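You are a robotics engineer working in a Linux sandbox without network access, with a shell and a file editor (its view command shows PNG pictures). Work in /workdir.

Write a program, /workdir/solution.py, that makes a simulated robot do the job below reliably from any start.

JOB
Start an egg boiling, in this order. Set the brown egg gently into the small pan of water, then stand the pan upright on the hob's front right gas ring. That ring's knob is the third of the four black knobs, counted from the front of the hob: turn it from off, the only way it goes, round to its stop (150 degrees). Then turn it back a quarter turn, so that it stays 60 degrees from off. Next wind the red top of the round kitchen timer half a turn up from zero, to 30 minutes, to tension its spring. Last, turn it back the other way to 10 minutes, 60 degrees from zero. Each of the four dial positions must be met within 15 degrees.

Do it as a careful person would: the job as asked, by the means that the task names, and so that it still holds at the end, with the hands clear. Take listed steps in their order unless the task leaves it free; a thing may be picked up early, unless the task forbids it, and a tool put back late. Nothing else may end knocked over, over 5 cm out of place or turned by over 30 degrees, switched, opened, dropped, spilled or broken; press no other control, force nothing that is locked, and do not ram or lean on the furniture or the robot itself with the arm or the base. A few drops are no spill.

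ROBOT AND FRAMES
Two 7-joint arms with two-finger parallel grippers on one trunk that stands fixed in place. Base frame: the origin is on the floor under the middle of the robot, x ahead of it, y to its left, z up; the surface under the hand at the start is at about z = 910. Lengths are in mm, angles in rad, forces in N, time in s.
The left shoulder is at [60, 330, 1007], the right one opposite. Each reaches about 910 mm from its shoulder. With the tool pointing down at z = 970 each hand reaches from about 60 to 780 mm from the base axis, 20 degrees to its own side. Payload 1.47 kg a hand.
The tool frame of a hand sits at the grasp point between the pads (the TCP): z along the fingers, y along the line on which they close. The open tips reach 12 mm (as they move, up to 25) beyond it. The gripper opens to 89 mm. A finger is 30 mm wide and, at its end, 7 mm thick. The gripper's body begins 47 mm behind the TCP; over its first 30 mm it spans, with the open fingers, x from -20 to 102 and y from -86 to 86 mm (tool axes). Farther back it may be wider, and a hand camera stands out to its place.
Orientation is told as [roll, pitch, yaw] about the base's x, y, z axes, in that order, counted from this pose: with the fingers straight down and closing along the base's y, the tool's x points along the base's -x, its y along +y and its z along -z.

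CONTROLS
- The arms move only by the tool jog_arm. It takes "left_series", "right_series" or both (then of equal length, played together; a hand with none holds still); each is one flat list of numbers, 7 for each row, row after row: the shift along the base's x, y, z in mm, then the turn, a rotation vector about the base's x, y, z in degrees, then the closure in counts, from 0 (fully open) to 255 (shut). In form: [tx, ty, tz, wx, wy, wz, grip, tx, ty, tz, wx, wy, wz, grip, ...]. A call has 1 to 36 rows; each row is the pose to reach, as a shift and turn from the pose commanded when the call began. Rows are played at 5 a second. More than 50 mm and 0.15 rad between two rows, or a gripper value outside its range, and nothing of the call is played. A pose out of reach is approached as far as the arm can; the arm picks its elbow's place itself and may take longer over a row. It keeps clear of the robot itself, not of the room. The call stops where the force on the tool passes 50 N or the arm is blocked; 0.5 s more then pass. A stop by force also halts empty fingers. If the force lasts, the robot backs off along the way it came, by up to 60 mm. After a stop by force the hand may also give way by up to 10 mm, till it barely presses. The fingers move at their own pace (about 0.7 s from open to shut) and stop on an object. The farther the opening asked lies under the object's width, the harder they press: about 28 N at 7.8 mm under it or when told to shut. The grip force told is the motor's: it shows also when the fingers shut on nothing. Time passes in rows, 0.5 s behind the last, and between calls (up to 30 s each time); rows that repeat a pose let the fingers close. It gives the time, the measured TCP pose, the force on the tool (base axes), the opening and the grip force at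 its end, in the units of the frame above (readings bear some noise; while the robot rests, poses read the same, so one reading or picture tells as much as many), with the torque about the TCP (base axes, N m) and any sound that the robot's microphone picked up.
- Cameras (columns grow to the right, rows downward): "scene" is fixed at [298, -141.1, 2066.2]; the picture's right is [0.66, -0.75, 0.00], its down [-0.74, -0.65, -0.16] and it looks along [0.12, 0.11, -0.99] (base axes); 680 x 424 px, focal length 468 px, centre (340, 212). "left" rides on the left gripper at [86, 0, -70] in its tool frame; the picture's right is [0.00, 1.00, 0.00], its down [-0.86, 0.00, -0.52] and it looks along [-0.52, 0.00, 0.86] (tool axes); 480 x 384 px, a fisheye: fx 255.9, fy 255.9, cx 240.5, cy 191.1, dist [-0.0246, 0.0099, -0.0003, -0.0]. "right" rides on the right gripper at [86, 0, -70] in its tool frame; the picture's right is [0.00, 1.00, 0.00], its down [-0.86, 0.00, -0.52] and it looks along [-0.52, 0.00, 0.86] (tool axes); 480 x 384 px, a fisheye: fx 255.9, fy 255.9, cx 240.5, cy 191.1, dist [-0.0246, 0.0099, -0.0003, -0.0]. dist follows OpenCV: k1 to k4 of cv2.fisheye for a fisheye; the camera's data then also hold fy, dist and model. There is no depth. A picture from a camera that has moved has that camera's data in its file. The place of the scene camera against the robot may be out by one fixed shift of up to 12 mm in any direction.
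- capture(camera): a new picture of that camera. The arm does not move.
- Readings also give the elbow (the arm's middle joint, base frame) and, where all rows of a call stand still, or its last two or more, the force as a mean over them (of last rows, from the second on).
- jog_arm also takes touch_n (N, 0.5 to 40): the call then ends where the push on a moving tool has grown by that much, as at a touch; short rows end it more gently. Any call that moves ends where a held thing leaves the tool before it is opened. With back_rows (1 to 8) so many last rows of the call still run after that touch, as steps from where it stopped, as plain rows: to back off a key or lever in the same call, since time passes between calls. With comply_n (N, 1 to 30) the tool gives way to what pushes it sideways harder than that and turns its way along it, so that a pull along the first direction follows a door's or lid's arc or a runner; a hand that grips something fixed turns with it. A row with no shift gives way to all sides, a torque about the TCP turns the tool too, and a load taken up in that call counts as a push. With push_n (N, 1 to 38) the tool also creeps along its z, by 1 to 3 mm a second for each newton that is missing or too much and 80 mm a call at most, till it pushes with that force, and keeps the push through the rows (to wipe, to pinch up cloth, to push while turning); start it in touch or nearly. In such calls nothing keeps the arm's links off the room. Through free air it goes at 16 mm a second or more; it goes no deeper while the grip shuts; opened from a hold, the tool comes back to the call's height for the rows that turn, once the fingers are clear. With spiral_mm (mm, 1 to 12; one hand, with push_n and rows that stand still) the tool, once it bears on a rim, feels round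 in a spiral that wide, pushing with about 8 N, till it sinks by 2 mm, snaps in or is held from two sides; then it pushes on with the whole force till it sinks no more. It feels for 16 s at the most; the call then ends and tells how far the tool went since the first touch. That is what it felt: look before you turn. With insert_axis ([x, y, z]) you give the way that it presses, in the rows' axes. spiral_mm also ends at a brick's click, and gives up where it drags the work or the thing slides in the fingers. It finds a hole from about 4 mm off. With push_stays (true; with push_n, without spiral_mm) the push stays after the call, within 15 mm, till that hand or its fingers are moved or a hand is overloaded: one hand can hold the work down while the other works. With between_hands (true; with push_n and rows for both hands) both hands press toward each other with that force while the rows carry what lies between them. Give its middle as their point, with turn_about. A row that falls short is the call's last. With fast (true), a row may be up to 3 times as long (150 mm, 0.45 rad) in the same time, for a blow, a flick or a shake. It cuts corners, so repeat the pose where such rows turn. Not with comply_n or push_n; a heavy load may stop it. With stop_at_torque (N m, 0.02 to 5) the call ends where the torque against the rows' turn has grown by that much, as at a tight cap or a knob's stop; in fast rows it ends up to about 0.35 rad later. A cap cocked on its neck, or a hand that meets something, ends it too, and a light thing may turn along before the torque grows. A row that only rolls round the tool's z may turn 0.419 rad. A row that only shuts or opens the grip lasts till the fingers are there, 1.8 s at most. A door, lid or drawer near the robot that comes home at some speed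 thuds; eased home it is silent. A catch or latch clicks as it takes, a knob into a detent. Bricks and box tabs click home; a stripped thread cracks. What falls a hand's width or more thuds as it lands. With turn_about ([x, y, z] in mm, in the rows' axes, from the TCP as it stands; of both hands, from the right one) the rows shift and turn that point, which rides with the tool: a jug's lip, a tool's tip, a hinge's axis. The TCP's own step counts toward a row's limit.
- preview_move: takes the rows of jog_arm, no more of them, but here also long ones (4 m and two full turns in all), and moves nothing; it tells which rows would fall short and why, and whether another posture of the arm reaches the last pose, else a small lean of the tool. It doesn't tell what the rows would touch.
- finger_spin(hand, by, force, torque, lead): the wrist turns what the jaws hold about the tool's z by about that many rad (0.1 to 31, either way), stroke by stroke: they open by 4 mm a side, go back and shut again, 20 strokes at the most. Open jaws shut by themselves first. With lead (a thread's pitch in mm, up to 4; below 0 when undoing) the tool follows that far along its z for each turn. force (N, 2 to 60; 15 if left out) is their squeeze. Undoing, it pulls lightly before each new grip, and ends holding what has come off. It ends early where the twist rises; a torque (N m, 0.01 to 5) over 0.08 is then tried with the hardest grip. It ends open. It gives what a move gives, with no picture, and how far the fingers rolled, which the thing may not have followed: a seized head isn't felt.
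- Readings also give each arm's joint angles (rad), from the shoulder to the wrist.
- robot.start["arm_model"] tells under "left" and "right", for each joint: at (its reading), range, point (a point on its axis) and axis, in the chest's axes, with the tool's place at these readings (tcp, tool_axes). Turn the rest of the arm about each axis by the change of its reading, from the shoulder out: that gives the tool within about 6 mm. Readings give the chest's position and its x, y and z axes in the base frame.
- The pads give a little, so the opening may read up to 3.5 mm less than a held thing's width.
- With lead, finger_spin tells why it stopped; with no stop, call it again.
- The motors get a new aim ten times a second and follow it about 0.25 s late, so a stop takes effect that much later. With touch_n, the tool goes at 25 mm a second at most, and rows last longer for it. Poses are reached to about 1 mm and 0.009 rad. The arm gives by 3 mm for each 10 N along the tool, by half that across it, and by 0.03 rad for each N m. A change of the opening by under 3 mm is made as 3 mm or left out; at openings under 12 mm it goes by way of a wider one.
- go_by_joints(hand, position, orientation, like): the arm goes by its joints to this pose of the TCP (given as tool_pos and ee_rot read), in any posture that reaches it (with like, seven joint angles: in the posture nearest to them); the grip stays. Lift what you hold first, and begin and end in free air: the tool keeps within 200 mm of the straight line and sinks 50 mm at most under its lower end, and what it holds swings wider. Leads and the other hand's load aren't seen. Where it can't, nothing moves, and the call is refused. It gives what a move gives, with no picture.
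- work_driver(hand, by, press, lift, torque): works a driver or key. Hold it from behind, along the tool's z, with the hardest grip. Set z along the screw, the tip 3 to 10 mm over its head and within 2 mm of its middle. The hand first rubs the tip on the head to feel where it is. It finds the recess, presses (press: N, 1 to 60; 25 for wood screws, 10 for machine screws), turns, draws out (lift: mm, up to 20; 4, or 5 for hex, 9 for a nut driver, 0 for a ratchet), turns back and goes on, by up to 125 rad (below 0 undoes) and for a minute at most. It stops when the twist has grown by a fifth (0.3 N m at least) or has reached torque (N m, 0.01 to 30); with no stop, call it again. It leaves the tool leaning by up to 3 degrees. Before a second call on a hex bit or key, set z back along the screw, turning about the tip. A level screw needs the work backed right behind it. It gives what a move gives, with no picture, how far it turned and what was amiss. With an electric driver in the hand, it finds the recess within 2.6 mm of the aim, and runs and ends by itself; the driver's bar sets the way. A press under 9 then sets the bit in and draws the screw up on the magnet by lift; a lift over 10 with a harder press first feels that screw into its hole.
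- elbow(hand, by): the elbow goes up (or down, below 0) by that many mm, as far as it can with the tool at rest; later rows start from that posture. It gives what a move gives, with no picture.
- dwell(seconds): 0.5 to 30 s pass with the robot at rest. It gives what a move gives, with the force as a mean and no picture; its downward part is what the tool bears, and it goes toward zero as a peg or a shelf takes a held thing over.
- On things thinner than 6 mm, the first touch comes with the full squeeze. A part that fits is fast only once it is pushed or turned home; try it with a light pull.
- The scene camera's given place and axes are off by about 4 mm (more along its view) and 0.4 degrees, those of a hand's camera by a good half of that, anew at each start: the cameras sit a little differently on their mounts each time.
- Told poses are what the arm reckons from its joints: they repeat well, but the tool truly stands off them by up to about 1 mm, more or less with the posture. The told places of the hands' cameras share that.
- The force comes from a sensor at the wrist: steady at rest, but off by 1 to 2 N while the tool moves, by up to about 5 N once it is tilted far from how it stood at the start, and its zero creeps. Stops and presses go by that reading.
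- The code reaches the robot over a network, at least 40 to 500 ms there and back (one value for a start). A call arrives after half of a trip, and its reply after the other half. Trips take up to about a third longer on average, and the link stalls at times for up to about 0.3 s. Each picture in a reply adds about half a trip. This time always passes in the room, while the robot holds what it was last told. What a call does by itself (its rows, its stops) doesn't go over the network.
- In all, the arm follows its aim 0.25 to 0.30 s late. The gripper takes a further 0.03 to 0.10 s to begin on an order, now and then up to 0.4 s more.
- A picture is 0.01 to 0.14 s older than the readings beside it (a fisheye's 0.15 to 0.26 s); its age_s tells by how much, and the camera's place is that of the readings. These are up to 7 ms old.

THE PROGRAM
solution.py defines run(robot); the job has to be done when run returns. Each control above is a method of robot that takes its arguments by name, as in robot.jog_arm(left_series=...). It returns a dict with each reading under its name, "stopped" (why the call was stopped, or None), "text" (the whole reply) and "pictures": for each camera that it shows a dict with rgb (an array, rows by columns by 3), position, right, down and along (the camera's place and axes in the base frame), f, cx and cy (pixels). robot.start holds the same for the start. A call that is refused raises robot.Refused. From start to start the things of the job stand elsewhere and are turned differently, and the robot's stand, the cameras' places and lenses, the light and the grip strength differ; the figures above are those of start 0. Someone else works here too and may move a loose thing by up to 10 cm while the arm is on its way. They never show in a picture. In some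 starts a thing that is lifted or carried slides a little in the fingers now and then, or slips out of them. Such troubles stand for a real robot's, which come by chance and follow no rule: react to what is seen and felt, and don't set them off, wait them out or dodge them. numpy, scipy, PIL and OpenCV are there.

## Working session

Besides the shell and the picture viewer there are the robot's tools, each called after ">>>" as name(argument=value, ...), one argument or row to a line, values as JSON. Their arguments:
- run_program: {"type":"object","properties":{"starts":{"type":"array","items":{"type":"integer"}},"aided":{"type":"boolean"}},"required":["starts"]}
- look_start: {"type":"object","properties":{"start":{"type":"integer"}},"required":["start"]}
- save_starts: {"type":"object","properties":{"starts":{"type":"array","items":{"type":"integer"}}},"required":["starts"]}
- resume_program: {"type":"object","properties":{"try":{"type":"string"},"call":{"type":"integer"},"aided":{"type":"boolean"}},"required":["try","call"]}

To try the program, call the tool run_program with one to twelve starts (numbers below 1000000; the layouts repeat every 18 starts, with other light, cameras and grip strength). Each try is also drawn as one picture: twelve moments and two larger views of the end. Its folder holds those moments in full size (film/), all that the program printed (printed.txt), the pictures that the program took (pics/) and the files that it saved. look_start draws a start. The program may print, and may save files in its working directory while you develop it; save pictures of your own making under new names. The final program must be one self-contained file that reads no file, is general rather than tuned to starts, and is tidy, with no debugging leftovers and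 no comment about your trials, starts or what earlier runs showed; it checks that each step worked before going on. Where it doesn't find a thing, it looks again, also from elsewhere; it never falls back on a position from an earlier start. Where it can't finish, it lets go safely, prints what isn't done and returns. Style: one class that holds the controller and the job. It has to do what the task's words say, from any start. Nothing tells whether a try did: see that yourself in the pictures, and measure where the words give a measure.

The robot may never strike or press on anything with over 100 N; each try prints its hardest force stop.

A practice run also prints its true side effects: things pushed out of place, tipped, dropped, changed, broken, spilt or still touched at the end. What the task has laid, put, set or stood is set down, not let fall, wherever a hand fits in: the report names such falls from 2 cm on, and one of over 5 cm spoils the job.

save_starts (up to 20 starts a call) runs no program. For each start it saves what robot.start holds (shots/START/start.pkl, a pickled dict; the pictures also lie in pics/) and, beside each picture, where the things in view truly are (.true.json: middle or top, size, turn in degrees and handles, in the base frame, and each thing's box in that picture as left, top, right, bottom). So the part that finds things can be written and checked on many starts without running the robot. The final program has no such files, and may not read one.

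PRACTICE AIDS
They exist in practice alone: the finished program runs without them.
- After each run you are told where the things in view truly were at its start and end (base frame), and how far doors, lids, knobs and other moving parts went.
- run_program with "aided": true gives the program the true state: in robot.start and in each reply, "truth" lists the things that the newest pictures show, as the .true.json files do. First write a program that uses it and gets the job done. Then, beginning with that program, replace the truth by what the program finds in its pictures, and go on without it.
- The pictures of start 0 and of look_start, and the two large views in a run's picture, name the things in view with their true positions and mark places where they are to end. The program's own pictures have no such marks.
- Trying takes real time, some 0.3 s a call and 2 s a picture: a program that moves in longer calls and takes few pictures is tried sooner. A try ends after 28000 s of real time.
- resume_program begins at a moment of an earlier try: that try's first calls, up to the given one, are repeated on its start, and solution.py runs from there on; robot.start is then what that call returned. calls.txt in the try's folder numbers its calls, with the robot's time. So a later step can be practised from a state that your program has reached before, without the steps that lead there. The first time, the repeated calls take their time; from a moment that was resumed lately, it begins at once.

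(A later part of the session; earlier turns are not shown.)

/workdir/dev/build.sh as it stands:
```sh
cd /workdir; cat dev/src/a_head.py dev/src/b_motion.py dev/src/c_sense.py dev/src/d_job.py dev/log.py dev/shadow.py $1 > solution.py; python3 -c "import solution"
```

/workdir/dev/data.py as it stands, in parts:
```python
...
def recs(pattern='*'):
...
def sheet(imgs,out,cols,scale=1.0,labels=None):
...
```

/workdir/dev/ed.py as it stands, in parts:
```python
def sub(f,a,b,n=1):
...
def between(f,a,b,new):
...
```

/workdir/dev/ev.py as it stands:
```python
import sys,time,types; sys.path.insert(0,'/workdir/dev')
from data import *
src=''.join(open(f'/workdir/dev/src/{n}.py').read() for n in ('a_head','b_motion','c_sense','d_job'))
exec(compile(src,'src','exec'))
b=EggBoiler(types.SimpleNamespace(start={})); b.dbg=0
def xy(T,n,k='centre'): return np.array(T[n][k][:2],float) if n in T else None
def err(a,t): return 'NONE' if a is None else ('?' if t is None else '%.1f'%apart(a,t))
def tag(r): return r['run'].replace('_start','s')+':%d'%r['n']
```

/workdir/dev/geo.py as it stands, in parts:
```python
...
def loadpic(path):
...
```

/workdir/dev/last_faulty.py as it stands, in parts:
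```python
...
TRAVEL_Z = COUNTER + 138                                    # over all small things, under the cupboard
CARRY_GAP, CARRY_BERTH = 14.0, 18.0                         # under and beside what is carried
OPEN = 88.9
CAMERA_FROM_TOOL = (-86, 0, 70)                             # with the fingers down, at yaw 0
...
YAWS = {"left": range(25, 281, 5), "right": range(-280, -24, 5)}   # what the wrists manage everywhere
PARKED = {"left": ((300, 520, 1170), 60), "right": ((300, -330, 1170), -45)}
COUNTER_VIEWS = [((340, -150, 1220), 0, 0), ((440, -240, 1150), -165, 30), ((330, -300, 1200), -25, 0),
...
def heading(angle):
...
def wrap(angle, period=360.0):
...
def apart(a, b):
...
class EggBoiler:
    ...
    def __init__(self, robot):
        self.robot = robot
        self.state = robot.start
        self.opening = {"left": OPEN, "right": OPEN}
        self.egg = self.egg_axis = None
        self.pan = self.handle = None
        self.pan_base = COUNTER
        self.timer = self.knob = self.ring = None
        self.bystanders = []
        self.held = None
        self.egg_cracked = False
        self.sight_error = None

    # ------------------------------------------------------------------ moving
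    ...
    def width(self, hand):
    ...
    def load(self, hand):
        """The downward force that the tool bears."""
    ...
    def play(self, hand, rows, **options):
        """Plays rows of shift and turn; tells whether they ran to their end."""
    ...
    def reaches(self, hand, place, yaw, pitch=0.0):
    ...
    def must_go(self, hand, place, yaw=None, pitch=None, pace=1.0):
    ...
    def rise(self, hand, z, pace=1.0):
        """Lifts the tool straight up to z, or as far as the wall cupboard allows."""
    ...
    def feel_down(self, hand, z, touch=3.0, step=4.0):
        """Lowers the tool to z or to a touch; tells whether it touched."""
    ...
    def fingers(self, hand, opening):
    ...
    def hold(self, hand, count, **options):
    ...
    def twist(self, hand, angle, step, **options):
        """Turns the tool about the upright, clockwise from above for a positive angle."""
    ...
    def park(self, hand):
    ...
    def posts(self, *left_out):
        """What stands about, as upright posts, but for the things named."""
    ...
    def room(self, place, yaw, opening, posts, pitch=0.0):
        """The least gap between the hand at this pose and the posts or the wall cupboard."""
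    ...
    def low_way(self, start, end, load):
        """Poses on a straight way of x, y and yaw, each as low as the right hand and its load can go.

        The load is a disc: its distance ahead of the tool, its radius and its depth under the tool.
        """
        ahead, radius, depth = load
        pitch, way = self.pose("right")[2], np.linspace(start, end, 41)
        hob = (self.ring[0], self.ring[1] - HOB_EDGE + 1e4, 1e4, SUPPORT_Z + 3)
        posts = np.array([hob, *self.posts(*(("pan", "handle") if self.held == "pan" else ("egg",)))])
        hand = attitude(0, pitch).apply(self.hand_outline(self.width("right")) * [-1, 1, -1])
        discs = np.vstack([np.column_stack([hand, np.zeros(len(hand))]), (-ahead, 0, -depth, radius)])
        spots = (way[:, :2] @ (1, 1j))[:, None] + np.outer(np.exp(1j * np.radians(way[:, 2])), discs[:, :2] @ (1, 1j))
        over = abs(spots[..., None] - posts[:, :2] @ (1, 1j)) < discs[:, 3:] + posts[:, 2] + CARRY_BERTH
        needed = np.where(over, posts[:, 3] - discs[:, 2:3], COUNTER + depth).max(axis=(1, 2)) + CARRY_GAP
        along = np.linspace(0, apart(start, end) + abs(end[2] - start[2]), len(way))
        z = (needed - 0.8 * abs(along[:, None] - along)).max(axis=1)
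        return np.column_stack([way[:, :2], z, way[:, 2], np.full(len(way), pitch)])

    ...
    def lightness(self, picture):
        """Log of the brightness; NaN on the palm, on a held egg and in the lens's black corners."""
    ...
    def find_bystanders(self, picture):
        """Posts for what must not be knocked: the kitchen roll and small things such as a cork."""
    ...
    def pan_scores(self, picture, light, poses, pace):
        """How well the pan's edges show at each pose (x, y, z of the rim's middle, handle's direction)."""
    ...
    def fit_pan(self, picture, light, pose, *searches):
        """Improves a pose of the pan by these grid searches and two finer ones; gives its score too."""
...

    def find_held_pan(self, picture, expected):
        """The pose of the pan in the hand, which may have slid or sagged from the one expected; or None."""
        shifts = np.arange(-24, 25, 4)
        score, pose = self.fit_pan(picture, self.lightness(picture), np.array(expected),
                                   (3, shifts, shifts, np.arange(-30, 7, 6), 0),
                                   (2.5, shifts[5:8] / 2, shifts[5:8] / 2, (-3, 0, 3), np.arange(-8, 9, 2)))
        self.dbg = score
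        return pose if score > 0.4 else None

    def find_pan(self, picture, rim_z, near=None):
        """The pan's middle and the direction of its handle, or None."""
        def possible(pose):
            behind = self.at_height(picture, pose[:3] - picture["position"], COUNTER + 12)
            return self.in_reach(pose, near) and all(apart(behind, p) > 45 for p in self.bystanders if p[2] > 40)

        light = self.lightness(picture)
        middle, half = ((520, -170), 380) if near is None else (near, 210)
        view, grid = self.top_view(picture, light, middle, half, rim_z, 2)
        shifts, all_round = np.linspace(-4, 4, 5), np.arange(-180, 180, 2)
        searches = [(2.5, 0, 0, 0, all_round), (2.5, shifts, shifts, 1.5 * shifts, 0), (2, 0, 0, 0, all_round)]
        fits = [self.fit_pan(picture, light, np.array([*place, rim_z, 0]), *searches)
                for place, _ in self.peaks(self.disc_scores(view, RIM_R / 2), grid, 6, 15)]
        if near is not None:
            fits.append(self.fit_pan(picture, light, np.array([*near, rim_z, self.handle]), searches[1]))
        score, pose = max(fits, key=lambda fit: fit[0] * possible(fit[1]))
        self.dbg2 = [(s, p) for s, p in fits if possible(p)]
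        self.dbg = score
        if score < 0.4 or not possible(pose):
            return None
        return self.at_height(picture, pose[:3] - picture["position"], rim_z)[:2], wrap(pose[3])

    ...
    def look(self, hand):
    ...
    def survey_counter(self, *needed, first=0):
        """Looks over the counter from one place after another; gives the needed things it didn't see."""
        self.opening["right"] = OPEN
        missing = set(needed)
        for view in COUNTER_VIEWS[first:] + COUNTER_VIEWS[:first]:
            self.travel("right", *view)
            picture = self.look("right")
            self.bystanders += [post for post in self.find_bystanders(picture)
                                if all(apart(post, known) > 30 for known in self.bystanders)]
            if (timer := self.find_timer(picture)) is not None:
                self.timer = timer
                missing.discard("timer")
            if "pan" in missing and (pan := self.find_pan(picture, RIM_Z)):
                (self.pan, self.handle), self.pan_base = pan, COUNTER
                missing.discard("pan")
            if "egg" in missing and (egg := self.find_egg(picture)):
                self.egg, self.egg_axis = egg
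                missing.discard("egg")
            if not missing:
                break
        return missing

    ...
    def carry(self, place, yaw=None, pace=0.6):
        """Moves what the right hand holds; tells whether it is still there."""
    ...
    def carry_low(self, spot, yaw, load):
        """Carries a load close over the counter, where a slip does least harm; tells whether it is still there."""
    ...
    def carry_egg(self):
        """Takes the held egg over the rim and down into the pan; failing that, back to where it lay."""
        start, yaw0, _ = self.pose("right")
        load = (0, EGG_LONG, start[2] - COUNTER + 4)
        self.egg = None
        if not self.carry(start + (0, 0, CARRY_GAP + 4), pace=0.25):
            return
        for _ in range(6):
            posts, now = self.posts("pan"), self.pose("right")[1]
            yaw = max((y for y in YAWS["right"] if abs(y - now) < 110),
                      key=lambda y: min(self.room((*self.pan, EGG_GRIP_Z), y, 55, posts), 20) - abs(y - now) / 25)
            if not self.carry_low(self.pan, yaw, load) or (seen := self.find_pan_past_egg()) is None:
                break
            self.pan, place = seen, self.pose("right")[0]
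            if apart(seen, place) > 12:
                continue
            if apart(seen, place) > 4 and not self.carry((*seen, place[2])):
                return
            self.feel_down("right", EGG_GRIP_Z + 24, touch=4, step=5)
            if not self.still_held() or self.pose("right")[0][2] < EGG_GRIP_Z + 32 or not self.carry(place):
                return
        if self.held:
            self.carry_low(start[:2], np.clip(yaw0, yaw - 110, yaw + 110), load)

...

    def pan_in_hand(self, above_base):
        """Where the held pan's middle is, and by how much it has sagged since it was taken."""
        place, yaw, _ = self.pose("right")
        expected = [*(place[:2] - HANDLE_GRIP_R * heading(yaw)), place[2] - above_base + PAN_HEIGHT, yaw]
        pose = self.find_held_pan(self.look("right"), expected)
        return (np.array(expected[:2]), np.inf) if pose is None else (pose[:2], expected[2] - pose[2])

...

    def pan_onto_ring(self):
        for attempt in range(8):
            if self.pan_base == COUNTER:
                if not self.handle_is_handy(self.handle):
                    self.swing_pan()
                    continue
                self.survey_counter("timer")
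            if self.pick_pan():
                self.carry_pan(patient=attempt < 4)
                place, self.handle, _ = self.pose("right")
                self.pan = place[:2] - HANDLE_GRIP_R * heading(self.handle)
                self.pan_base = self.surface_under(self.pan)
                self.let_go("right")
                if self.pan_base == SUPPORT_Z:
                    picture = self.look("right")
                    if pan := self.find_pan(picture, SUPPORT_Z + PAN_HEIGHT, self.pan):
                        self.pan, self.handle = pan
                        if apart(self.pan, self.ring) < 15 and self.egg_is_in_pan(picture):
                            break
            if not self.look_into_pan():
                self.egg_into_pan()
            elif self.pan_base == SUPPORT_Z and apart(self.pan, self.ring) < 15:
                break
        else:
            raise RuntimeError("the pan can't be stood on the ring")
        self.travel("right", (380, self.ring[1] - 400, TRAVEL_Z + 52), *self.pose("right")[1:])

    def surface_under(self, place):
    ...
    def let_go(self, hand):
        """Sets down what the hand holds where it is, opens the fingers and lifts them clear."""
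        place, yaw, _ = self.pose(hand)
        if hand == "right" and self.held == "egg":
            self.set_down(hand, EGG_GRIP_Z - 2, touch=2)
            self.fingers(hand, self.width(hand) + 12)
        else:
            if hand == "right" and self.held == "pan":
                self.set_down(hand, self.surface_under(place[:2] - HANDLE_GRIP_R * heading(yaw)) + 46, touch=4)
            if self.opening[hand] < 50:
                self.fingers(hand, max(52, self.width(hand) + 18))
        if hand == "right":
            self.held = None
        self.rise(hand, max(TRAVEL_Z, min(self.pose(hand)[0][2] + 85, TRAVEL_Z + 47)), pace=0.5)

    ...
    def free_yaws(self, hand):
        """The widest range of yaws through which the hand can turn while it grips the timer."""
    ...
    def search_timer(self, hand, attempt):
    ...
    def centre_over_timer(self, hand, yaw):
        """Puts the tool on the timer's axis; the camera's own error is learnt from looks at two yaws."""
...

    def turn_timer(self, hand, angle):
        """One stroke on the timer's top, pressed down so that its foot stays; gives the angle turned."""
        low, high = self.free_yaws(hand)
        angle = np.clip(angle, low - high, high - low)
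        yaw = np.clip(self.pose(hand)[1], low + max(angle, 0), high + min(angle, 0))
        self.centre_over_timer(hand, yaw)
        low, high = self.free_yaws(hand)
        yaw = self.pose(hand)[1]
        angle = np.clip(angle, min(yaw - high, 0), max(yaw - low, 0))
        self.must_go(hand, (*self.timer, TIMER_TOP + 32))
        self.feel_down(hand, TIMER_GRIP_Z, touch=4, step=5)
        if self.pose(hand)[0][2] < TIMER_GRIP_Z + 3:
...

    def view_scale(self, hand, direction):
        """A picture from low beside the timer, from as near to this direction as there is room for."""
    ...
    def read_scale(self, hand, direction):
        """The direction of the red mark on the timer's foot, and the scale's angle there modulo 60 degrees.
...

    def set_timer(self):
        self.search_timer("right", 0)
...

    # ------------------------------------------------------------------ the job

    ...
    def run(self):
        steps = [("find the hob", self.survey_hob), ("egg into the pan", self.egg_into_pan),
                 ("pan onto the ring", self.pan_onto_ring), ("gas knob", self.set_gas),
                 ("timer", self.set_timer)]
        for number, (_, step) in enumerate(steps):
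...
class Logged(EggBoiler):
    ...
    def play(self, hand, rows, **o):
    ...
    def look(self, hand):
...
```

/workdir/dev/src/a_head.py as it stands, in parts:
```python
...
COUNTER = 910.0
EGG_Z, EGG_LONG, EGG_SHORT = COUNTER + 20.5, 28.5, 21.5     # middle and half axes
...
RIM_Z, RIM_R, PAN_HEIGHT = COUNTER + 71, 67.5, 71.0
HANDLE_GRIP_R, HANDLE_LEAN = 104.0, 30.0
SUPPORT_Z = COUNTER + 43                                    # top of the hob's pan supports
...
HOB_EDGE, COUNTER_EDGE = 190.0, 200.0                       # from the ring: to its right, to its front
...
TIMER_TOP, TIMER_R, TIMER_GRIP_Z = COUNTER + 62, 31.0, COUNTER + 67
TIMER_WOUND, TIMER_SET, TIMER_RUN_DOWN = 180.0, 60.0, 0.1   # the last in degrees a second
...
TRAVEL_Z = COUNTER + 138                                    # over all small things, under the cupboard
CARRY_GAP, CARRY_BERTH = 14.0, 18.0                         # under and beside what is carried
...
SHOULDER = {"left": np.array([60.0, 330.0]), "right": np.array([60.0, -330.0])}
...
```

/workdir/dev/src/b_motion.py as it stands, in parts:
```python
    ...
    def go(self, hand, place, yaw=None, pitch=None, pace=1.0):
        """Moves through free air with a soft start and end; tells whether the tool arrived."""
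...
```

>>> resume_program(
  try="021_start29",
  call=13,
  aided=true,
)

```text
start 29: the program ran to its end; ended at 58 s after 26 calls; force stops 0; side effects: hen egg broken; picture: runs/032_start29/film.png
truly, at the start (base frame, mm): egg middle [306.0, -225.0, 929.0], turned -11.0 degrees; milk pan top [540.0, -230.0, 915.0], turned -90.0 degrees; milk pan middle [536.0, -305.0, 959.0], turned -90.0 degrees; front right gas ring top [480.0, 280.0, 953.0], turned -90.0 degrees; front right hob knob middle [550.0, 112.0, 929.0], turned to 0.0 degrees (shut 0.0, open 150.0); dial middle [510.0, -32.0, 958.0], turned to 0.0 degrees (shut 0.0, open 355.0); kitchen timer middle [510.0, -32.0, 927.0], turned -78.0 degrees; cork middle [370.0, -320.0, 928.0], turned -90.0 degrees; front left hob knob middle [410.0, 112.0, 929.0], turned to 0.0 degrees (shut 0.0, open 150.0); back left hob knob middle [480.0, 112.0, 929.0], turned to 0.0 degrees (shut 0.0, open 150.0); hood light button middle [417.0, 353.0, 1640.0], slid to -0.0 (shut 0.0, open 2.0); kitchen roll middle [750.0, -33.0, 1042.0], turned -90.0 degrees; hood high speed button middle [417.0, 373.0, 1640.0], slid to -0.0 (shut 0.0, open 2.0)
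truly, at the end (base frame, mm): egg middle [5905.0, -1727.0, -60011.0], turned -8.0 degrees; milk pan top [540.0, -230.0, 915.0], turned -90.0 degrees; milk pan middle [536.0, -305.0, 959.0], turned -90.0 degrees; front right gas ring top [480.0, 280.0, 953.0], turned -90.0 degrees; front right hob knob middle [550.0, 112.0, 929.0], turned to 0.0 degrees (shut 0.0, open 150.0); dial middle [510.0, -32.0, 958.0], turned to 0.0 degrees (shut 0.0, open 355.0); cork middle [370.0, -320.0, 928.0], turned -90.0 degrees; kitchen timer middle [510.0, -32.0, 927.0], turned -78.0 degrees; oven function dial middle [290.0, 455.0, 819.0], turned to 45.0 degrees (shut 0.0, open 160.0); front left hob knob middle [410.0, 112.0, 929.0], turned to 0.0 degrees (shut 0.0, open 150.0); left pan support middle [600.0, 525.0, 935.0], turned -90.0 degrees; back left hob knob middle [480.0, 112.0, 929.0], turned to 0.0 degrees (shut 0.0, open 150.0); air fryer timer dial middle [478.0, 885.0, 1140.0], turned to 0.0 degrees (shut 0.0, open 270.0); oven temperature dial middle [290.0, 265.0, 819.0], turned to 0.0 degrees (shut 0.0, open 250.0); right pan support middle [600.0, 280.0, 935.0], turned -90.0 degrees
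truly, parts that move: front right hob knob turns from 0 (shut) to 150 (open) degrees: 0 at the start, 0 to 0 on the way, 0 at the end; dial turns from 0 (shut) to 355 (open) degrees: 0 at the start, 0 to 0 on the way, 0 at the end; front left hob knob turns from 0 (shut) to 150 (open) degrees: 0 at the start, 0 to 0 on the way, 0 at the end; back left hob knob turns from 0 (shut) to 150 (open) degrees: 0 at the start, 0 to 0 on the way, 0 at the end; hood light button slides from 0 (shut) to 2 (open) mm: -0 at the start, -0 to -0 on the way, -0 at the end; hood high speed button slides from 0 (shut) to 2 (open) mm: -0 at the start, -0 to -0 on the way, -0 at the end; oven temperature dial turns from 0 (shut) to 250 (open) degrees: 0 at the start, 0 to 0 on the way, 0 at the end; back right hob knob turns from 0 (shut) to 150 (open) degrees: 0 at the start, 0 to 0 on the way, 0 at the end
5 37 [304.4, -219.3, 945.4] 42.4 [-0.2, 0.3, -0.4] []
[('egg', [304.0, -224.0, 934.0], 108), ('milk pan', [536.0, -305.0, 959.0], 0)]
0 56 [304.6, -219.1, 946.4] 55.6 [-0.2, 0.2, 0.3] []
[('egg', [299.0, -220.0, 929.0], 98), ('milk pan', [536.0, -305.0, 959.0], 0)]
-5 56 [304.0, -219.1, 940.8] 55.6 [-0.4, 0.3, 0.3] []
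0 37 [304.0, -219.1, 940.9] 41.2 [-0.7, 0.3, 0.2] []
8 37 [304.0, -219.4, 948.3] 41.2 [-0.7, 0.1, -0.4] []
[('egg', [303.0, -222.0, 937.0], 100), ('milk pan', [536.0, -305.0, 959.0], 0)]
0 56 [304.1, -219.5, 949.2] 56.4 [-0.4, 0.2, 0.2] []
[('egg', [306.0, -224.0, 931.0], 104), ('milk pan', [536.0, -305.0, 959.0], 0)]
-8 56 [304.3, -219.1, 941.0] 56.4 [-0.5, 0.2, 0.3] []
0 37 [304.5, -219.2, 941.0] 42.0 [-0.6, 0.2, 0.2] []
11 37 [304.3, -219.4, 951.7] 42.0 [-0.5, 0.0, -0.6] []
[('egg', [304.0, -222.0, 940.0], 98), ('milk pan', [536.0, -305.0, 959.0], 0)]
0 56 [304.5, -219.4, 951.7] 55.9 [-0.4, 0.1, 0.2] []
[('egg', [317.0, -200.0, 936.0], 47), ('milk pan', [536.0, -305.0, 959.0], 0)]
-11 56 [304.4, -219.3, 940.5] 55.9 [-0.4, 0.3, 0.3] []
0 37 [304.2, -219.5, 940.6] 43.2 [-0.6, 0.0, 0.3] []
14 37 [304.3, -219.6, 954.8] 43.2 [-0.4, 0.4, -0.5] []
[('egg', [304.0, -231.0, 945.0], 114), ('milk pan', [536.0, -305.0, 959.0], 0)]
0 56 [304.5, -219.5, 955.0] 56.4 [-0.5, 0.2, 0.1] ['heard: crash']
[('egg', [5905.0, -1727.0, -60011.0], 112), ('milk pan', [536.0, -305.0, 959.0], 0)]
-14 56 [304.3, -219.5, 941.0] 56.4 [-0.4, 0.3, 0.4] []
0 37 [304.1, -219.3, 941.9] 43.6 [-0.6, 0.8, 2.8] []
0 56 [304.1, -219.4, 940.8] 56.4 [-0.1, 0.4, 0.0] []
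80 56 [303.9, -219.4, 1021.1] 56.4 [0.0, 0.5, -0.3] []
```

```bash
cd /workdir && rm -rf dev/src_v2 && cp -r dev/src dev/src_v2 && cat dev/ed.py && cat dev/shadow.py && python3 - <<'E'
import sys; sys.path.insert(0,'/workdir/dev')
from ed import *
A,B,C,D='a_head.py','b_motion.py','c_sense.py','d_job.py'
import inspect; print(inspect.getsource(sub))
E
```

```text
def sub(f,a,b,n=1):
    p=f'/workdir/dev/src/{f}.py'; s=open(p).read(); assert s.count(a)>=1,(f,a)
    if n: assert s.count(a)==n,(a,s.count(a))
    open(p,'w').write(s.replace(a,b))
def between(f,a,b,new):
    p=f'/workdir/dev/src/{f}.py'; s=open(p).read(); i=s.index(a); j=s.index(b,i+1)
    open(p,'w').write(s[:i]+new+s[j:])

def _wrapf(name):
    def f(self, *a, **k):
        self.dbg = None; self.dbg2 = []
        out = getattr(EggBoiler, name)(self, *a, **k)
        def r(v):
            if v is None or isinstance(v, (bool, np.bool_)): return v
            if isinstance(v, (tuple, list)): return [r(x) for x in v]
            return np.round(np.asarray(v, float), 2 if np.ndim(v) == 0 and abs(v) < 3 else 1).tolist()
        self.say('      SEE', name, r(out), 'dbg', r(self.dbg)); return out
    return f
for _n in ('find_egg','find_timer','find_pan','find_held_pan','find_knobs','find_burner','find_knob','knob_angle','find_index','find_numerals','find_bystanders','read_scale','turn_timer','egg_grasp'):
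    setattr(Logged, _n, _wrapf(_n))

def run(robot):
    Logged(robot).run()
def sub(f,a,b,n=1):
    p=f'/workdir/dev/src/{f}.py'; s=open(p).read(); assert s.count(a)>=1,(f,a)
    if n: assert s.count(a)==n,(a,s.count(a))
    open(p,'w').write(s.replace(a,b))
```

```bash
cd /workdir && python3 - <<'E'
import json,glob,numpy as np,re,ast
for d in sorted(glob.glob('runs/01[89]*')+glob.glob('runs/02[01]*')):
    L=open(d+'/log.txt').read().split('\n'); out=[]
    for l in L:
        m=re.search(r' r (\S+) .* p \[([-\d., ]+)\] y ([-\d.]+)',l)
        if m:
            p=np.array(ast.literal_eval(m[2])); y=float(m[3])
            if 'fingers<pick_pan' in m[1]: z0=p[2]; out.append('|')
        m=re.search(r'SEE find_held_pan (.*) dbg (.*)',l)
        if m:
            v=ast.literal_eval(m[1])
            if v is None: out.append('None'); continue
            e=p[:2]-104*np.array([np.cos(np.radians(y)),np.sin(np.radians(y))])
            out.append('(sag %.0f d %.0f s %s)'%(p[2]-z0+981-v[2],np.linalg.norm(e-v[:2]),m[2]))
    print(d[5:],*out)
E
```

```text
018_start22 | (sag -1 d 3 s 0.73) (sag 23 d 7 s 0.54)
018_start23 | (sag -4 d 1 s 0.73) (sag 27 d 6 s 0.53)
018_start25 | (sag -6 d 3 s 0.75) (sag 25 d 7 s 0.54)
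018_start27 | (sag -2 d 2 s 0.76) (sag 26 d 7 s 0.54)
018_start28 | (sag 0 d 1 s 0.72) (sag 17 d 4 s 0.57)
018_start42 | (sag 10 d 4 s 0.61) (sag 8 d 6 s 0.65)
019_start29 | (sag -4 d 2 s 0.74) (sag -3 d 3 s 0.66)
019_start30 | (sag -4 d 3 s 0.74) | (sag -4 d 3 s 0.71) (sag -4 d 4 s 0.66)
019_start33 | (sag 2 d 1 s 0.72) (sag 10 d 4 s 0.66)
019_start34 | (sag -4 d 5 s 0.74) (sag 6 d 6 s 0.53)
019_start35 | (sag -1 d 2 s 0.72) (sag -3 d 2 s 0.7)
020_start30 | (sag -4 d 3 s 0.75) (sag -3 d 4 s 0.77) (sag -4 d 4 s 0.68)
020_start40 | (sag -3 d 3 s 0.73) (sag -3 d 2 s 0.7) (sag 0 d 3 s 0.67)
020_start43 | (sag 12 d 3 s 0.85) | (sag -1 d 1 s 0.73) (sag -3 d 1 s 0.69) (sag 24 d 6 s 0.55)
021_start27 | (sag -2 d 2 s 0.76) (sag 0 d 4 s 0.75) (sag 16 d 9 s 0.64)
021_start29 | (sag -6 d 4 s 0.72) (sag -6 d 3 s 0.69) (sag 26 d 8 s 0.69)
021_start33 | (sag 8 d 6 s 0.65) (sag 2 d 1 s 0.75) (sag 14 d 3 s 0.6)
```

```bash
cd /workdir && cat dev/data.py | head -60; cat dev/e13.py | head -30; ls runs/020_start43/pics | head -5
```

```text
import json,glob,os,pickle,numpy as np,sys
sys.path.insert(0,'/workdir/dev')
from geo import *
def recs(pattern='*'):
    out=[]
    for d in sorted(glob.glob(f'/workdir/runs/{pattern}')):
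        if not os.path.exists(d+'/recs.json'): continue
        R=json.load(open(d+'/recs.json'))
        files=[f[:-5] for f in sorted(glob.glob(d+'/pics/*.json')) if not os.path.basename(f).startswith('000') and 'true' not in f]
        files.sort(key=lambda f:int(os.path.basename(f).split('_')[0]))
        pos=[np.array(json.load(open(f+'.json'))['position']) for f in files]
        j=0
        for r in R:
            while j<len(files) and np.linalg.norm(pos[j]-r['position'])>0.5: j+=1
            if j>=len(files): break
            r['file']=files[j]; r['run']=os.path.basename(d); j+=1; out.append(r)
    return out
def starts():
    from summ import truth
    out=[]
    for s in sorted(int(x) for x in os.listdir('/workdir/shots')):
        if not os.path.exists(f'/workdir/shots/{s}/start.pkl'): continue
        os.chdir('/workdir'); T=truth(s); d=load(s)
        for h in ('right','left'):
            out.append(dict(n=0,hand=h,who='survey_counter' if h=='right' else 'survey_hob',truth=T,file=f'/workdir/shots/{s}/pics/000_{h}',run=f'shot{s}',width=88.9,pose=list(d[h+'_tool_pos'])+[0,0]))
    return out
def sheet(imgs,out,cols,scale=1.0,labels=None):
    import cv2
    ims=[]
    for i,im in enumerate(imgs):
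        im=np.ascontiguousarray(im)
        if im.ndim==2: im=np.dstack([im]*3)
        im=cv2.resize(im.astype(np.uint8),None,fx=scale,fy=scale,interpolation=cv2.INTER_AREA if scale<1 else cv2.INTER_CUBIC)
        if labels: cv2.putText(im,str(labels[i]),(3,12),0,0.42,(0,255,255),1)
        ims.append(im)
    h=max(i.shape[0] for i in ims)+2; w=max(i.shape[1] for i in ims)+2
    S=np.zeros((h*((len(ims)+cols-1)//cols),w*cols,3),np.uint8)
    for i,im in enumerate(ims): S[i//cols*h:i//cols*h+im.shape[0],i%cols*w:i%cols*w+im.shape[1]]=im
    Image.fromarray(S).save(out)
import sys; sys.path.insert(0,'/workdir/dev')
from ev import *
rng=np.random.default_rng(0); out={}
for r in recs(sys.argv[1]):
    T=r['truth']; w=r['who'].split('<')[0]
    if w not in ('set_egg_in_pan','pick_pan','over_handle','look_into_pan','pan_onto_ring','survey_counter') or 'milk pan_top' not in T or 'timer' in r['who']: continue
    p=loadpic(r['file']); c=xy(T,'milk pan_top','top'); b.bystanders=[(*(xy(T,'kitchen roll')),50,1210)] if 'kitchen roll' in T else []
    b.held='egg' if w=='set_egg_in_pan' else None; b.handle=T['milk pan']['yaw']+rng.normal()*1.5
    pn=b.find_pan(p,T['milk pan_top']['top'][2]+66,None if w=='survey_counter' else c+rng.normal(size=2)*2); s=b.dbg
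    fp=max([s for s,q in b.dbg2 if apart(q,c)>25],default=0)
    out.setdefault(w,[]).append('%.2f/%.2f/%s'%(s,fp,err(pn and pn[0],c)))
for k,v in out.items(): print(k,*v)
000_left.json
000_left.png
000_right.json
000_right.png
000_scene.json
```

```bash
cd /workdir && cat dev/ev.py; cat > dev/e19.py <<'E'
import sys; sys.path.insert(0,'/workdir/dev')
from ev import *
import re,ast
b.held='pan'
ims=[];labs=[]
for d in sorted(glob.glob('/workdir/runs/01[89]*')+glob.glob('/workdir/runs/02[01]*')):
    L=open(d+'/log.txt').read().split('\n'); z={}
    for l in L:
        m=re.search(r' r (\S+) .* p \[([-\d., ]+)\] y ([-\d.]+)',l)
        if m and 'fingers<pick_pan' in m[1]: z0=ast.literal_eval(m[2])[2]
        if 'LOOK' in l and 'pan_in_hand' in l: z[int(l.split()[1])]=z0
    for r in recs(os.path.basename(d)):
        if r['n'] not in z: continue
        p=loadpic(r['file']); P=np.array(r['pose']); light=b.lightness(p)
        e=np.array([*(P[:2]-104*heading(P[3])),P[2]-z[r['n']]+981,P[3]])
        sh=np.arange(-8,9,2.); out=[]
        for dz in (-3,3,9,15,21,27):
            poses=e+np.stack(np.meshgrid(sh,sh,[-dz],[-3,-1,1,3]),-1).reshape(-1,4)
            s=b.pan_scores(p,light,poses,2); out.append('%.2f'%s.max())
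        T=r['truth']; tr=''
        if 'milk pan_top' in T: tr='true sag %.0f tilt %s'%(e[2]-66-T['milk pan_top']['top'][2],T['milk pan']['tilt'])
        print(r['run'][4:],r['n'],'y %4.0f'%P[1],*out,tr)
        if r['run'][4:] in('start25','start43','start29') : ims.append(p['rgb']); labs.append(r['run']+' '+str(r['n']))
sheet(ims,'/workdir/dev/m.png',4,0.7,labs)
E
sh dev/build.sh; python3 dev/e19.py
```

```text
import sys,time,types; sys.path.insert(0,'/workdir/dev')
from data import *
src=''.join(open(f'/workdir/dev/src/{n}.py').read() for n in ('a_head','b_motion','c_sense','d_job'))
exec(compile(src,'src','exec'))
b=EggBoiler(types.SimpleNamespace(start={})); b.dbg=0
def xy(T,n,k='centre'): return np.array(T[n][k][:2],float) if n in T else None
def err(a,t): return 'NONE' if a is None else ('?' if t is None else '%.1f'%apart(a,t))
def tag(r): return r['run'].replace('_start','s')+':%d'%r['n']
start22 12 y -341 0.70 0.64 0.60 0.59 0.56 0.53 true sag -0 tilt 0
start22 13 y  221 0.63 0.61 0.59 0.57 0.56 0.54 true sag -0 tilt 1
start23 10 y -386 0.70 0.65 0.58 0.53 0.52 0.51 true sag -1 tilt 1
start23 11 y  168 0.52 0.58 0.59 0.61 0.53 0.56 true sag 5 tilt 1
start25 10 y -331 0.68 0.63 0.57 0.54 0.52 0.49 true sag -1 tilt 1
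start25 11 y  217 0.50 0.60 0.58 0.59 0.55 0.55 true sag 6 tilt 2
start27 12 y -344 0.75 0.70 0.67 0.66 0.59 0.60 true sag 0 tilt 0
start27 13 y  219 0.57 0.56 0.55 0.55 0.53 0.55 true sag -1 tilt 1
start28 12 y -364 0.67 0.67 0.66 0.62 0.58 0.55 true sag 0 tilt 1
start28 13 y  216 0.48 0.60 0.61 0.58 0.56 0.55 true sag 5 tilt 1
start42 10 y -272 0.64 0.63 0.64 0.64 0.60 0.58 true sag -1 tilt 0
start42 11 y  169 0.58 0.55 0.63 0.57 0.56 0.59 true sag -1 tilt 1
start29 10 y -333 0.71 0.60 0.57 0.58 0.54 0.53 
start29 11 y  216 0.63 0.56 0.56 0.51 0.58 0.51 
start30 10 y -318 0.74 0.65 0.57 0.54 0.51 0.50 
start30 14 y -320 0.71 0.63 0.54 0.51 0.51 0.46 
start30 15 y  217 0.59 0.60 0.54 0.53 0.55 0.52 
start33 10 y -251 0.58 0.69 0.66 0.63 0.62 0.59 
start33 11 y  219 0.50 0.58 0.61 0.58 0.56 0.56 
start34 10 y -385 0.71 0.63 0.58 0.55 0.54 0.47 
start34 11 y  170 0.59 0.56 0.55 0.51 0.54 0.52 
start35 10 y -296 0.69 0.61 0.60 0.56 0.54 0.52 
start35 11 y  220 0.65 0.64 0.58 0.54 0.56 0.53 
start30 11 y -318 0.74 0.66 0.58 0.55 0.54 0.50 
start30 12 y -234 0.75 0.68 0.67 0.63 0.61 0.60 
start30 13 y  217 0.64 0.61 0.57 0.56 0.59 0.54 
start40 13 y -340 0.74 0.62 0.60 0.54 0.52 0.51 
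start40 14 y -156 0.69 0.60 0.55 0.52 0.53 0.57 
start40 15 y  218 0.62 0.58 0.59 0.55 0.53 0.56 
start43 11 y -336 0.51 0.56 0.69 0.76 0.68 0.63 
start43 16 y -339 0.69 0.62 0.63 0.59 0.55 0.52 
start43 17 y -293 0.67 0.55 0.55 0.58 0.52 0.51 
start43 18 y  212 0.55 0.55 0.59 0.56 0.54 0.55 
start27 17 y -344 0.75 0.67 0.64 0.64 0.60 0.61 true sag 0 tilt 1
start27 18 y -111 0.66 0.68 0.66 0.68 0.62 0.60 true sag 1 tilt 0
start27 19 y  219 0.44 0.48 0.62 0.62 0.60 0.55 true sag 10 tilt 3
start29 16 y -332 0.62 0.61 0.59 0.54 0.50 0.40 true sag -2 tilt 2
start29 17 y -202 0.57 0.58 0.56 0.55 0.53 0.42 true sag -2 tilt 2
start29 18 y  216 0.31 0.35 0.38 0.44 0.58 0.68 true sag 27 tilt 7
start33 17 y -253 0.60 0.70 0.66 0.64 0.62 0.59 true sag 1 tilt 0
start33 18 y -160 0.61 0.73 0.72 0.72 0.67 0.62 true sag 1 tilt 1
start33 19 y  219 0.50 0.59 0.62 0.59 0.56 0.57 true sag 1 tilt 0
```

View /workdir/dev/m.png

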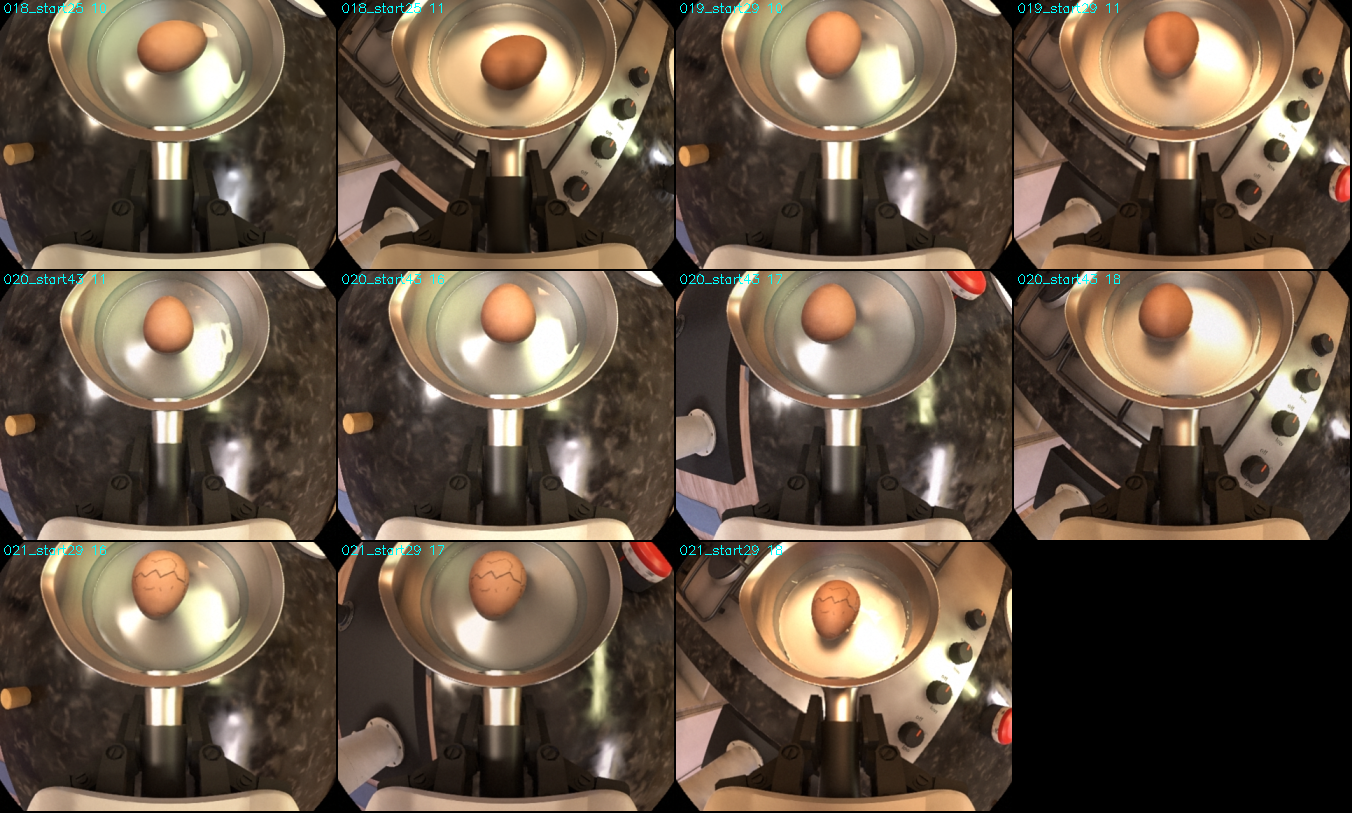

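```bash
cd /workdir && python3 - <<'E'
import sys; sys.path.insert(0,'/workdir/dev')
from ed import *
A,B,C,D='a_head','b_motion','c_sense','d_job'
sub(A,'''CARRY_GAP, CARRY_BERTH = 14.0, 18.0                         # under and beside what is carried
''','''COUNTER_GAP = {"egg": 8.0, "pan": 14.0}                     # between what is carried and the counter
TOP_GAP, SIDE_GAP = 22.0, 18.0                              # between it and other things
''')
sub(A,'"left": ((300, 520, 1170), 60)','"left": ((330, 520, 1170), 60)')
sub(A,'''        self.sight_error = None
''','''        self.timer_hand, self.mark, self.sight_error = "right", None, None
''')
between(B,'        over = abs(spots[','        return np.column_stack([way[:, :2], z',
'''        over = abs(spots[..., None] - posts[:, :2] @ (1, 1j)) < discs[:, 3:] + posts[:, 2] + SIDE_GAP
        needed = np.where(over, posts[:, 3] - discs[:, 2:3] + TOP_GAP, COUNTER + depth + COUNTER_GAP[self.held])
        along = np.linspace(0, apart(start, end) + abs(end[2] - start[2]), len(way))
        z = (needed.max(axis=(1, 2)).clip(None, TRAVEL_Z + 10) - 0.8 * abs(along[:, None] - along)).max(axis=1)
''')
between(C,'    def find_held_pan','    def find_pan(',
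'''    def find_held_pan(self, picture, expected):
        """The pose of the pan in the hand, or None; a sag from the pose expected has to show clearly."""
        light, shifts = self.lightness(picture), np.arange(-12, 13, 3)
        fits = [self.fit_pan(picture, light, expected - (0, 0, sag, 0), (2.5, shifts, shifts, 0, (-3, 0, 3)))
                for sag in range(0, 29, 7)]
        score, pose = max(fits, key=lambda fit: fit[0] - 0.006 * abs(expected[2] - fit[1][2]))
        self.dbg = score
        return pose if score > 0.4 else None

''')
sub(D,'''            self.bystanders += [post for post in self.find_bystanders(picture)
                                if all(apart(post, known) > 30 for known in self.bystanders)]
''','''            self.bystanders += [post for post in self.find_bystanders(picture)
                                if all(apart(post, known) > 30 for known in self.bystanders)
                                and (self.pan is None or apart(post, self.pan) > RIM_R)]
''')
sub(D,'''        load = (0, EGG_LONG, start[2] - COUNTER + 4)
        self.egg = None
        if not self.carry(start + (0, 0, CARRY_GAP + 4), pace=0.25):''','''        load = (0, EGG_LONG, start[2] - COUNTER)
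        self.egg = None
        if not self.carry(start + (0, 0, COUNTER_GAP["egg"]), pace=0.2):''')
between(D,'    def pan_in_hand','    def pan_onto_ring',
'''    def held_pan(self):
        """Where the pan's middle is and its handle points if it hangs in the right hand as it was taken."""
        place, yaw, _ = self.pose("right")
        return np.array([*(place[:2] - HANDLE_GRIP_R * heading(yaw)), yaw])

    def pan_in_hand(self, above_base):
        """Where the held pan's middle is seen, and by how much it has sagged since it was taken."""
        expected = np.insert(self.held_pan(), 2, self.pose("right")[0][2] - above_base + PAN_HEIGHT)
        pose = self.find_held_pan(self.look("right"), expected)
        return (expected[:2], np.inf) if pose is None else (pose[:2], expected[2] - pose[2])

    def pan_can_stand(self):
        """Whether there is room to set the held pan down where it is."""
        (place, yaw, pitch), posts = self.pose("right"), self.posts("pan", "handle")
        return all(apart(self.held_pan(), post) > RIM_R + post[2] - 8 for post in posts) \\
            and self.room((*place[:2], COUNTER + 52), yaw, 52, posts, pitch) > 4

    def pan_route(self, load):
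        """The tool's stops (x, y, yaw): clear of what stands about, at the hob's edge, and at the ring."""
        def tool(pan):
            return np.array([*(pan[:2] + HANDLE_GRIP_R * heading(pan[2])), pan[2]])

        def cost(via):
            total = abs(via[2] - goal[2]) / 10
            for a, b in ((tool(start), tool(via)), (tool(via), tool(goal))):
                height = self.low_way(a, b, load)[:, 2].mean() - COUNTER - load[2]
                total += (apart(a, b) + abs(a[2] - b[2])) * (height + 5) / 20
            return total

        start = last = self.held_pan()
        for angle in (-145, -135, -125, -115):
            goal = np.array([*self.ring, angle])
            if self.reaches("right", (*tool(goal)[:2], SUPPORT_Z + load[2] + TOP_GAP), angle, HANDLE_LEAN):
                break
        edge = self.ring[1] - HOB_EDGE - RIM_R - SIDE_GAP
        stops = []
        if start[1] < edge - 80:
            vias = product(self.ring[0] + np.arange(75 - COUNTER_EDGE, 180, 20),
                           np.linspace(start[1], edge - 65, 5)[1:], np.linspace(start[2], goal[2], 3))
            stops.append(last := min(map(np.array, vias), key=cost))
        share = (edge - last[1]) / (goal[1] - last[1]) if last[1] < edge else 0
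        return [tool(stop) for stop in (*stops, last + share * (goal - last), goal)]

    def carry_pan(self, patient):
        """Lifts the held pan and takes it over the ring; if patient, only while it sits well in the hand."""
        start = self.pose("right")[0]
        above_base, unloaded = start[2] - self.pan_base, self.load("right")
        route = self.pan_route((HANDLE_GRIP_R, RIM_R + 6, above_base))
        if not self.carry(start + (0, 0, COUNTER_GAP["pan"]), pace=0.15):
            return
        for stop in route:
            sag = self.pan_in_hand(above_base)[1]
            if patient and (self.load("right") - unloaded < 4 or sag > 12) and self.pan_can_stand():
                return
            depth = above_base + 1.3 * np.clip(sag, 0, 20)
            if not self.carry_low(stop[:2], stop[2], (HANDLE_GRIP_R, RIM_R + 6, depth)):
                return
        middle = self.pan_in_hand(above_base)[0]
        self.carry(self.pose("right")[0] + (*(self.ring - middle), 0), pace=0.3)

''')
sub(D,'''                place, self.handle, _ = self.pose("right")
                self.pan = place[:2] - HANDLE_GRIP_R * heading(self.handle)
                self.pan_base''','''                self.pan, self.handle = self.held_pan()[:2], self.held_pan()[2]
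                self.pan_base''')
sub(D,'''        place, yaw, _ = self.pose(hand)
        if hand == "right" and self.held == "egg":''','''        if hand == "right" and self.held == "egg":''')
sub(D,'self.surface_under(place[:2] - HANDLE_GRIP_R * heading(yaw)) + 46','self.surface_under(self.held_pan()) + 46')
between(D,'    def turn_timer','    def view_scale',
'''    def timer_stroke(self, hand, angle):
        """Grips the timer's top and turns it, pressing down so that its foot stays; gives the angle turned."""
        yaw = self.pose(hand)[1]
        self.fingers(hand, 0)
        if abs(self.width(hand) - 2 * TIMER_R) < 4:
            push = float(np.clip(0.85 * self.state[hand + "_gripper_force"], 12, 26))
            self.hold(hand, 4, push_n=push)
            for _ in range(2):
                sideways = np.array(self.state[hand + "_wrist_force"][:2])
                if np.linalg.norm(sideways) > 2:
                    self.play(hand, [[*(0.3 * sideways), 0, 0, 0, 0]] * 2, push_n=push)
            self.twist(hand, angle, 12, push_n=push)
            self.hold(hand, 3, push_n=2)
        self.fingers(hand, 80)
        return yaw - self.pose(hand)[1]

    def turn_timer(self, hand, angle):
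        """Turns the timer's top in strokes as long as there is room for; gives the angle turned."""
        def next_stroke():
            low, high = self.free_yaws(hand)
            part = np.clip(angle - turned, low - high, high - low)
            return np.clip(self.pose(hand)[1], low + max(part, 0), high + min(part, 0)), part

        turned = 0.0
        self.centre_over_timer(hand, next_stroke()[0])
        self.must_go(hand, (*self.timer, TIMER_TOP + 32), next_stroke()[0])
        if not self.feel_down(hand, TIMER_GRIP_Z, touch=4, step=5) or self.pose(hand)[0][2] < TIMER_GRIP_Z + 3:
            for left in (2, 1, 0):
                turned += (part := self.timer_stroke(hand, next_stroke()[1]))
                if not left or abs(part) < 3 or abs(angle - turned) < 8 \\
                        or not self.go(hand, (*self.timer, TIMER_GRIP_Z), next_stroke()[0]):
                    break
        self.rise(hand, TIMER_TOP + 42)
        return turned

''')
between(D,'    def set_timer','    # ------------------------------------------------------------------ the job',
'''    def study_timer(self):
        """Finds the timer and its mark beforehand, so that it is set promptly once the gas is lit."""
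        self.search_timer("right", 0)
        hand = self.timer_hand = min(SHOULDER, key=lambda h: max(apart(self.timer, SHOULDER[h]) - 660, h == "left"))
        if hand == "left":
            self.park("right")
        self.mark, _ = self.read_scale(hand, 135 if hand == "right" else 185)
        self.centre_over_timer(hand, np.clip(self.pose(hand)[1], *self.free_yaws(hand)))
        self.park(hand)

    def set_timer(self):
        hand, angle, since = self.timer_hand, 0.0, self.state["clock"]
        for goal in (TIMER_WOUND, TIMER_SET + 2):
            for _ in range(6):
                was = self.timer
                turned = self.turn_timer(hand, goal - angle)
                angle = max(angle - TIMER_RUN_DOWN * (self.state["clock"] - since), 0) + turned
                since = self.state["clock"]
                mark, fraction = (None, None) if self.mark is None else self.read_scale(hand, self.mark)
                if mark is not None:
                    angle += wrap(mark - self.mark) * (apart(was, self.timer) < 20)
                    self.mark = mark
                if fraction is not None:
                    angle += wrap(fraction - angle, 60)
                if abs(goal - angle) < 8:
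                    break
            else:
                raise RuntimeError(f"the timer stays at {angle / 6:.0f} minutes")
        self.park(hand)

''')
sub(D,'''                 ("pan onto the ring", self.pan_onto_ring), ("gas knob", self.set_gas),
                 ("timer", self.set_timer)]''','''                 ("pan onto the ring", self.pan_onto_ring), ("find the timer", self.study_timer),
                 ("set the gas knob", self.set_gas), ("set the timer", self.set_timer)]''')
E
grep -n "CARRY_" dev/src/*.py; sh dev/build.sh
python3 - <<'E'
s=open('/workdir/dev/e19.py').read()
i=s.index("        sh=np.arange"); j=s.index("        T=r['truth']")
s=s[:i]+"        t0=time.time(); q=b.find_held_pan(p,e); out=['None'] if q is None else ['sag %.0f d %.0f s %.2f t %.1f'%(e[2]-q[2],apart(q,e),b.dbg,time.time()-t0)]\n"+s[j:]
s=s.replace("T['milk pan']['tilt'])","T['milk pan']['tilt'])+' err %s (rigid %s)'%(err(q,T['milk pan_top']['top']),err(e,T['milk pan_top']['top']))")
open('/workdir/dev/e20.py','w').write(s)
E
python3 dev/e20.py
```

```text
start22 12 y -341 sag -2 d 3 s 0.73 t 0.2 true sag -0 tilt 0 err 0.5 (rigid 2.8)
start22 13 y  221 sag -2 d 2 s 0.68 t 0.2 true sag -0 tilt 1 err 0.6 (rigid 2.0)
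start23 10 y -386 sag -4 d 1 s 0.73 t 0.2 true sag -1 tilt 1 err 2.8 (rigid 1.8)
start23 11 y  168 sag 0 d 2 s 0.68 t 0.2 true sag 5 tilt 1 err 1.1 (rigid 1.0)
start25 10 y -331 sag 0 d 7 s 0.64 t 0.2 true sag -1 tilt 1 err 6.9 (rigid 2.9)
start25 11 y  217 sag 0 d 2 s 0.66 t 0.2 true sag 6 tilt 2 err 2.0 (rigid 3.6)
start27 12 y -344 sag -2 d 2 s 0.76 t 0.2 true sag 0 tilt 0 err 1.9 (rigid 0.5)
start27 13 y  219 sag -2 d 3 s 0.60 t 0.2 true sag -1 tilt 1 err 3.3 (rigid 0.9)
start28 12 y -364 sag 0 d 1 s 0.72 t 0.2 true sag 0 tilt 1 err 2.7 (rigid 2.4)
start28 13 y  216 sag 4 d 1 s 0.68 t 0.2 true sag 5 tilt 1 err 1.7 (rigid 1.9)
start42 10 y -272 sag -2 d 1 s 0.70 t 0.2 true sag -1 tilt 0 err 3.8 (rigid 2.8)
start42 11 y  169 sag 7 d 5 s 0.67 t 0.2 true sag -1 tilt 1 err 5.8 (rigid 2.1)
start29 10 y -333 sag -4 d 2 s 0.74 t 0.2 
start29 11 y  216 sag -3 d 3 s 0.66 t 0.2 
start30 10 y -318 sag -4 d 3 s 0.74 t 0.2 
start30 14 y -320 sag -4 d 3 s 0.71 t 0.2 
start30 15 y  217 sag -4 d 4 s 0.66 t 0.2 
start33 10 y -251 sag 2 d 1 s 0.72 t 0.2 
start33 11 y  219 sag 0 d 2 s 0.67 t 0.2 
start34 10 y -385 sag -4 d 4 s 0.74 t 0.2 
start34 11 y  170 sag -3 d 4 s 0.63 t 0.2 
start35 10 y -296 sag -2 d 2 s 0.72 t 0.2 
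start35 11 y  220 sag -3 d 2 s 0.70 t 0.2 
start30 11 y -318 sag -4 d 3 s 0.75 t 0.2 
start30 12 y -234 sag -3 d 4 s 0.77 t 0.2 
start30 13 y  217 sag 4 d 6 s 0.65 t 0.2 
start40 13 y -340 sag -3 d 3 s 0.73 t 0.2 
start40 14 y -156 sag -3 d 2 s 0.70 t 0.2 
start40 15 y  218 sag 0 d 3 s 0.67 t 0.2 
start43 11 y -336 sag 12 d 3 s 0.83 t 0.2 
start43 16 y -339 sag -2 d 1 s 0.73 t 0.2 
start43 17 y -293 sag -3 d 1 s 0.69 t 0.2 
start43 18 y  212 sag -4 d 2 s 0.58 t 0.2 
start27 17 y -344 sag -2 d 2 s 0.76 t 0.2 true sag 0 tilt 1 err 1.9 (rigid 0.3)
start27 18 y -111 sag 0 d 4 s 0.75 t 0.2 true sag 1 tilt 0 err 2.8 (rigid 3.2)
start27 19 y  219 sag 10 d 4 s 0.61 t 0.2 true sag 10 tilt 3 err 6.0 (rigid 5.4)
start29 16 y -332 sag -4 d 4 s 0.70 t 0.2 true sag -2 tilt 2 err 2.7 (rigid 1.8)
start29 17 y -202 sag 0 d 7 s 0.59 t 0.2 true sag -2 tilt 2 err 6.3 (rigid 1.4)
start29 18 y  216 sag 25 d 8 s 0.70 t 0.2 true sag 27 tilt 7 err 6.5 (rigid 13.6)
start33 17 y -253 sag 2 d 1 s 0.73 t 0.2 true sag 1 tilt 0 err 4.1 (rigid 2.9)
start33 18 y -160 sag 2 d 1 s 0.75 t 0.2 true sag 1 tilt 1 err 2.4 (rigid 1.0)
start33 19 y  219 sag 3 d 2 s 0.60 t 0.2 true sag 1 tilt 0 err 3.7 (rigid 2.5)
```

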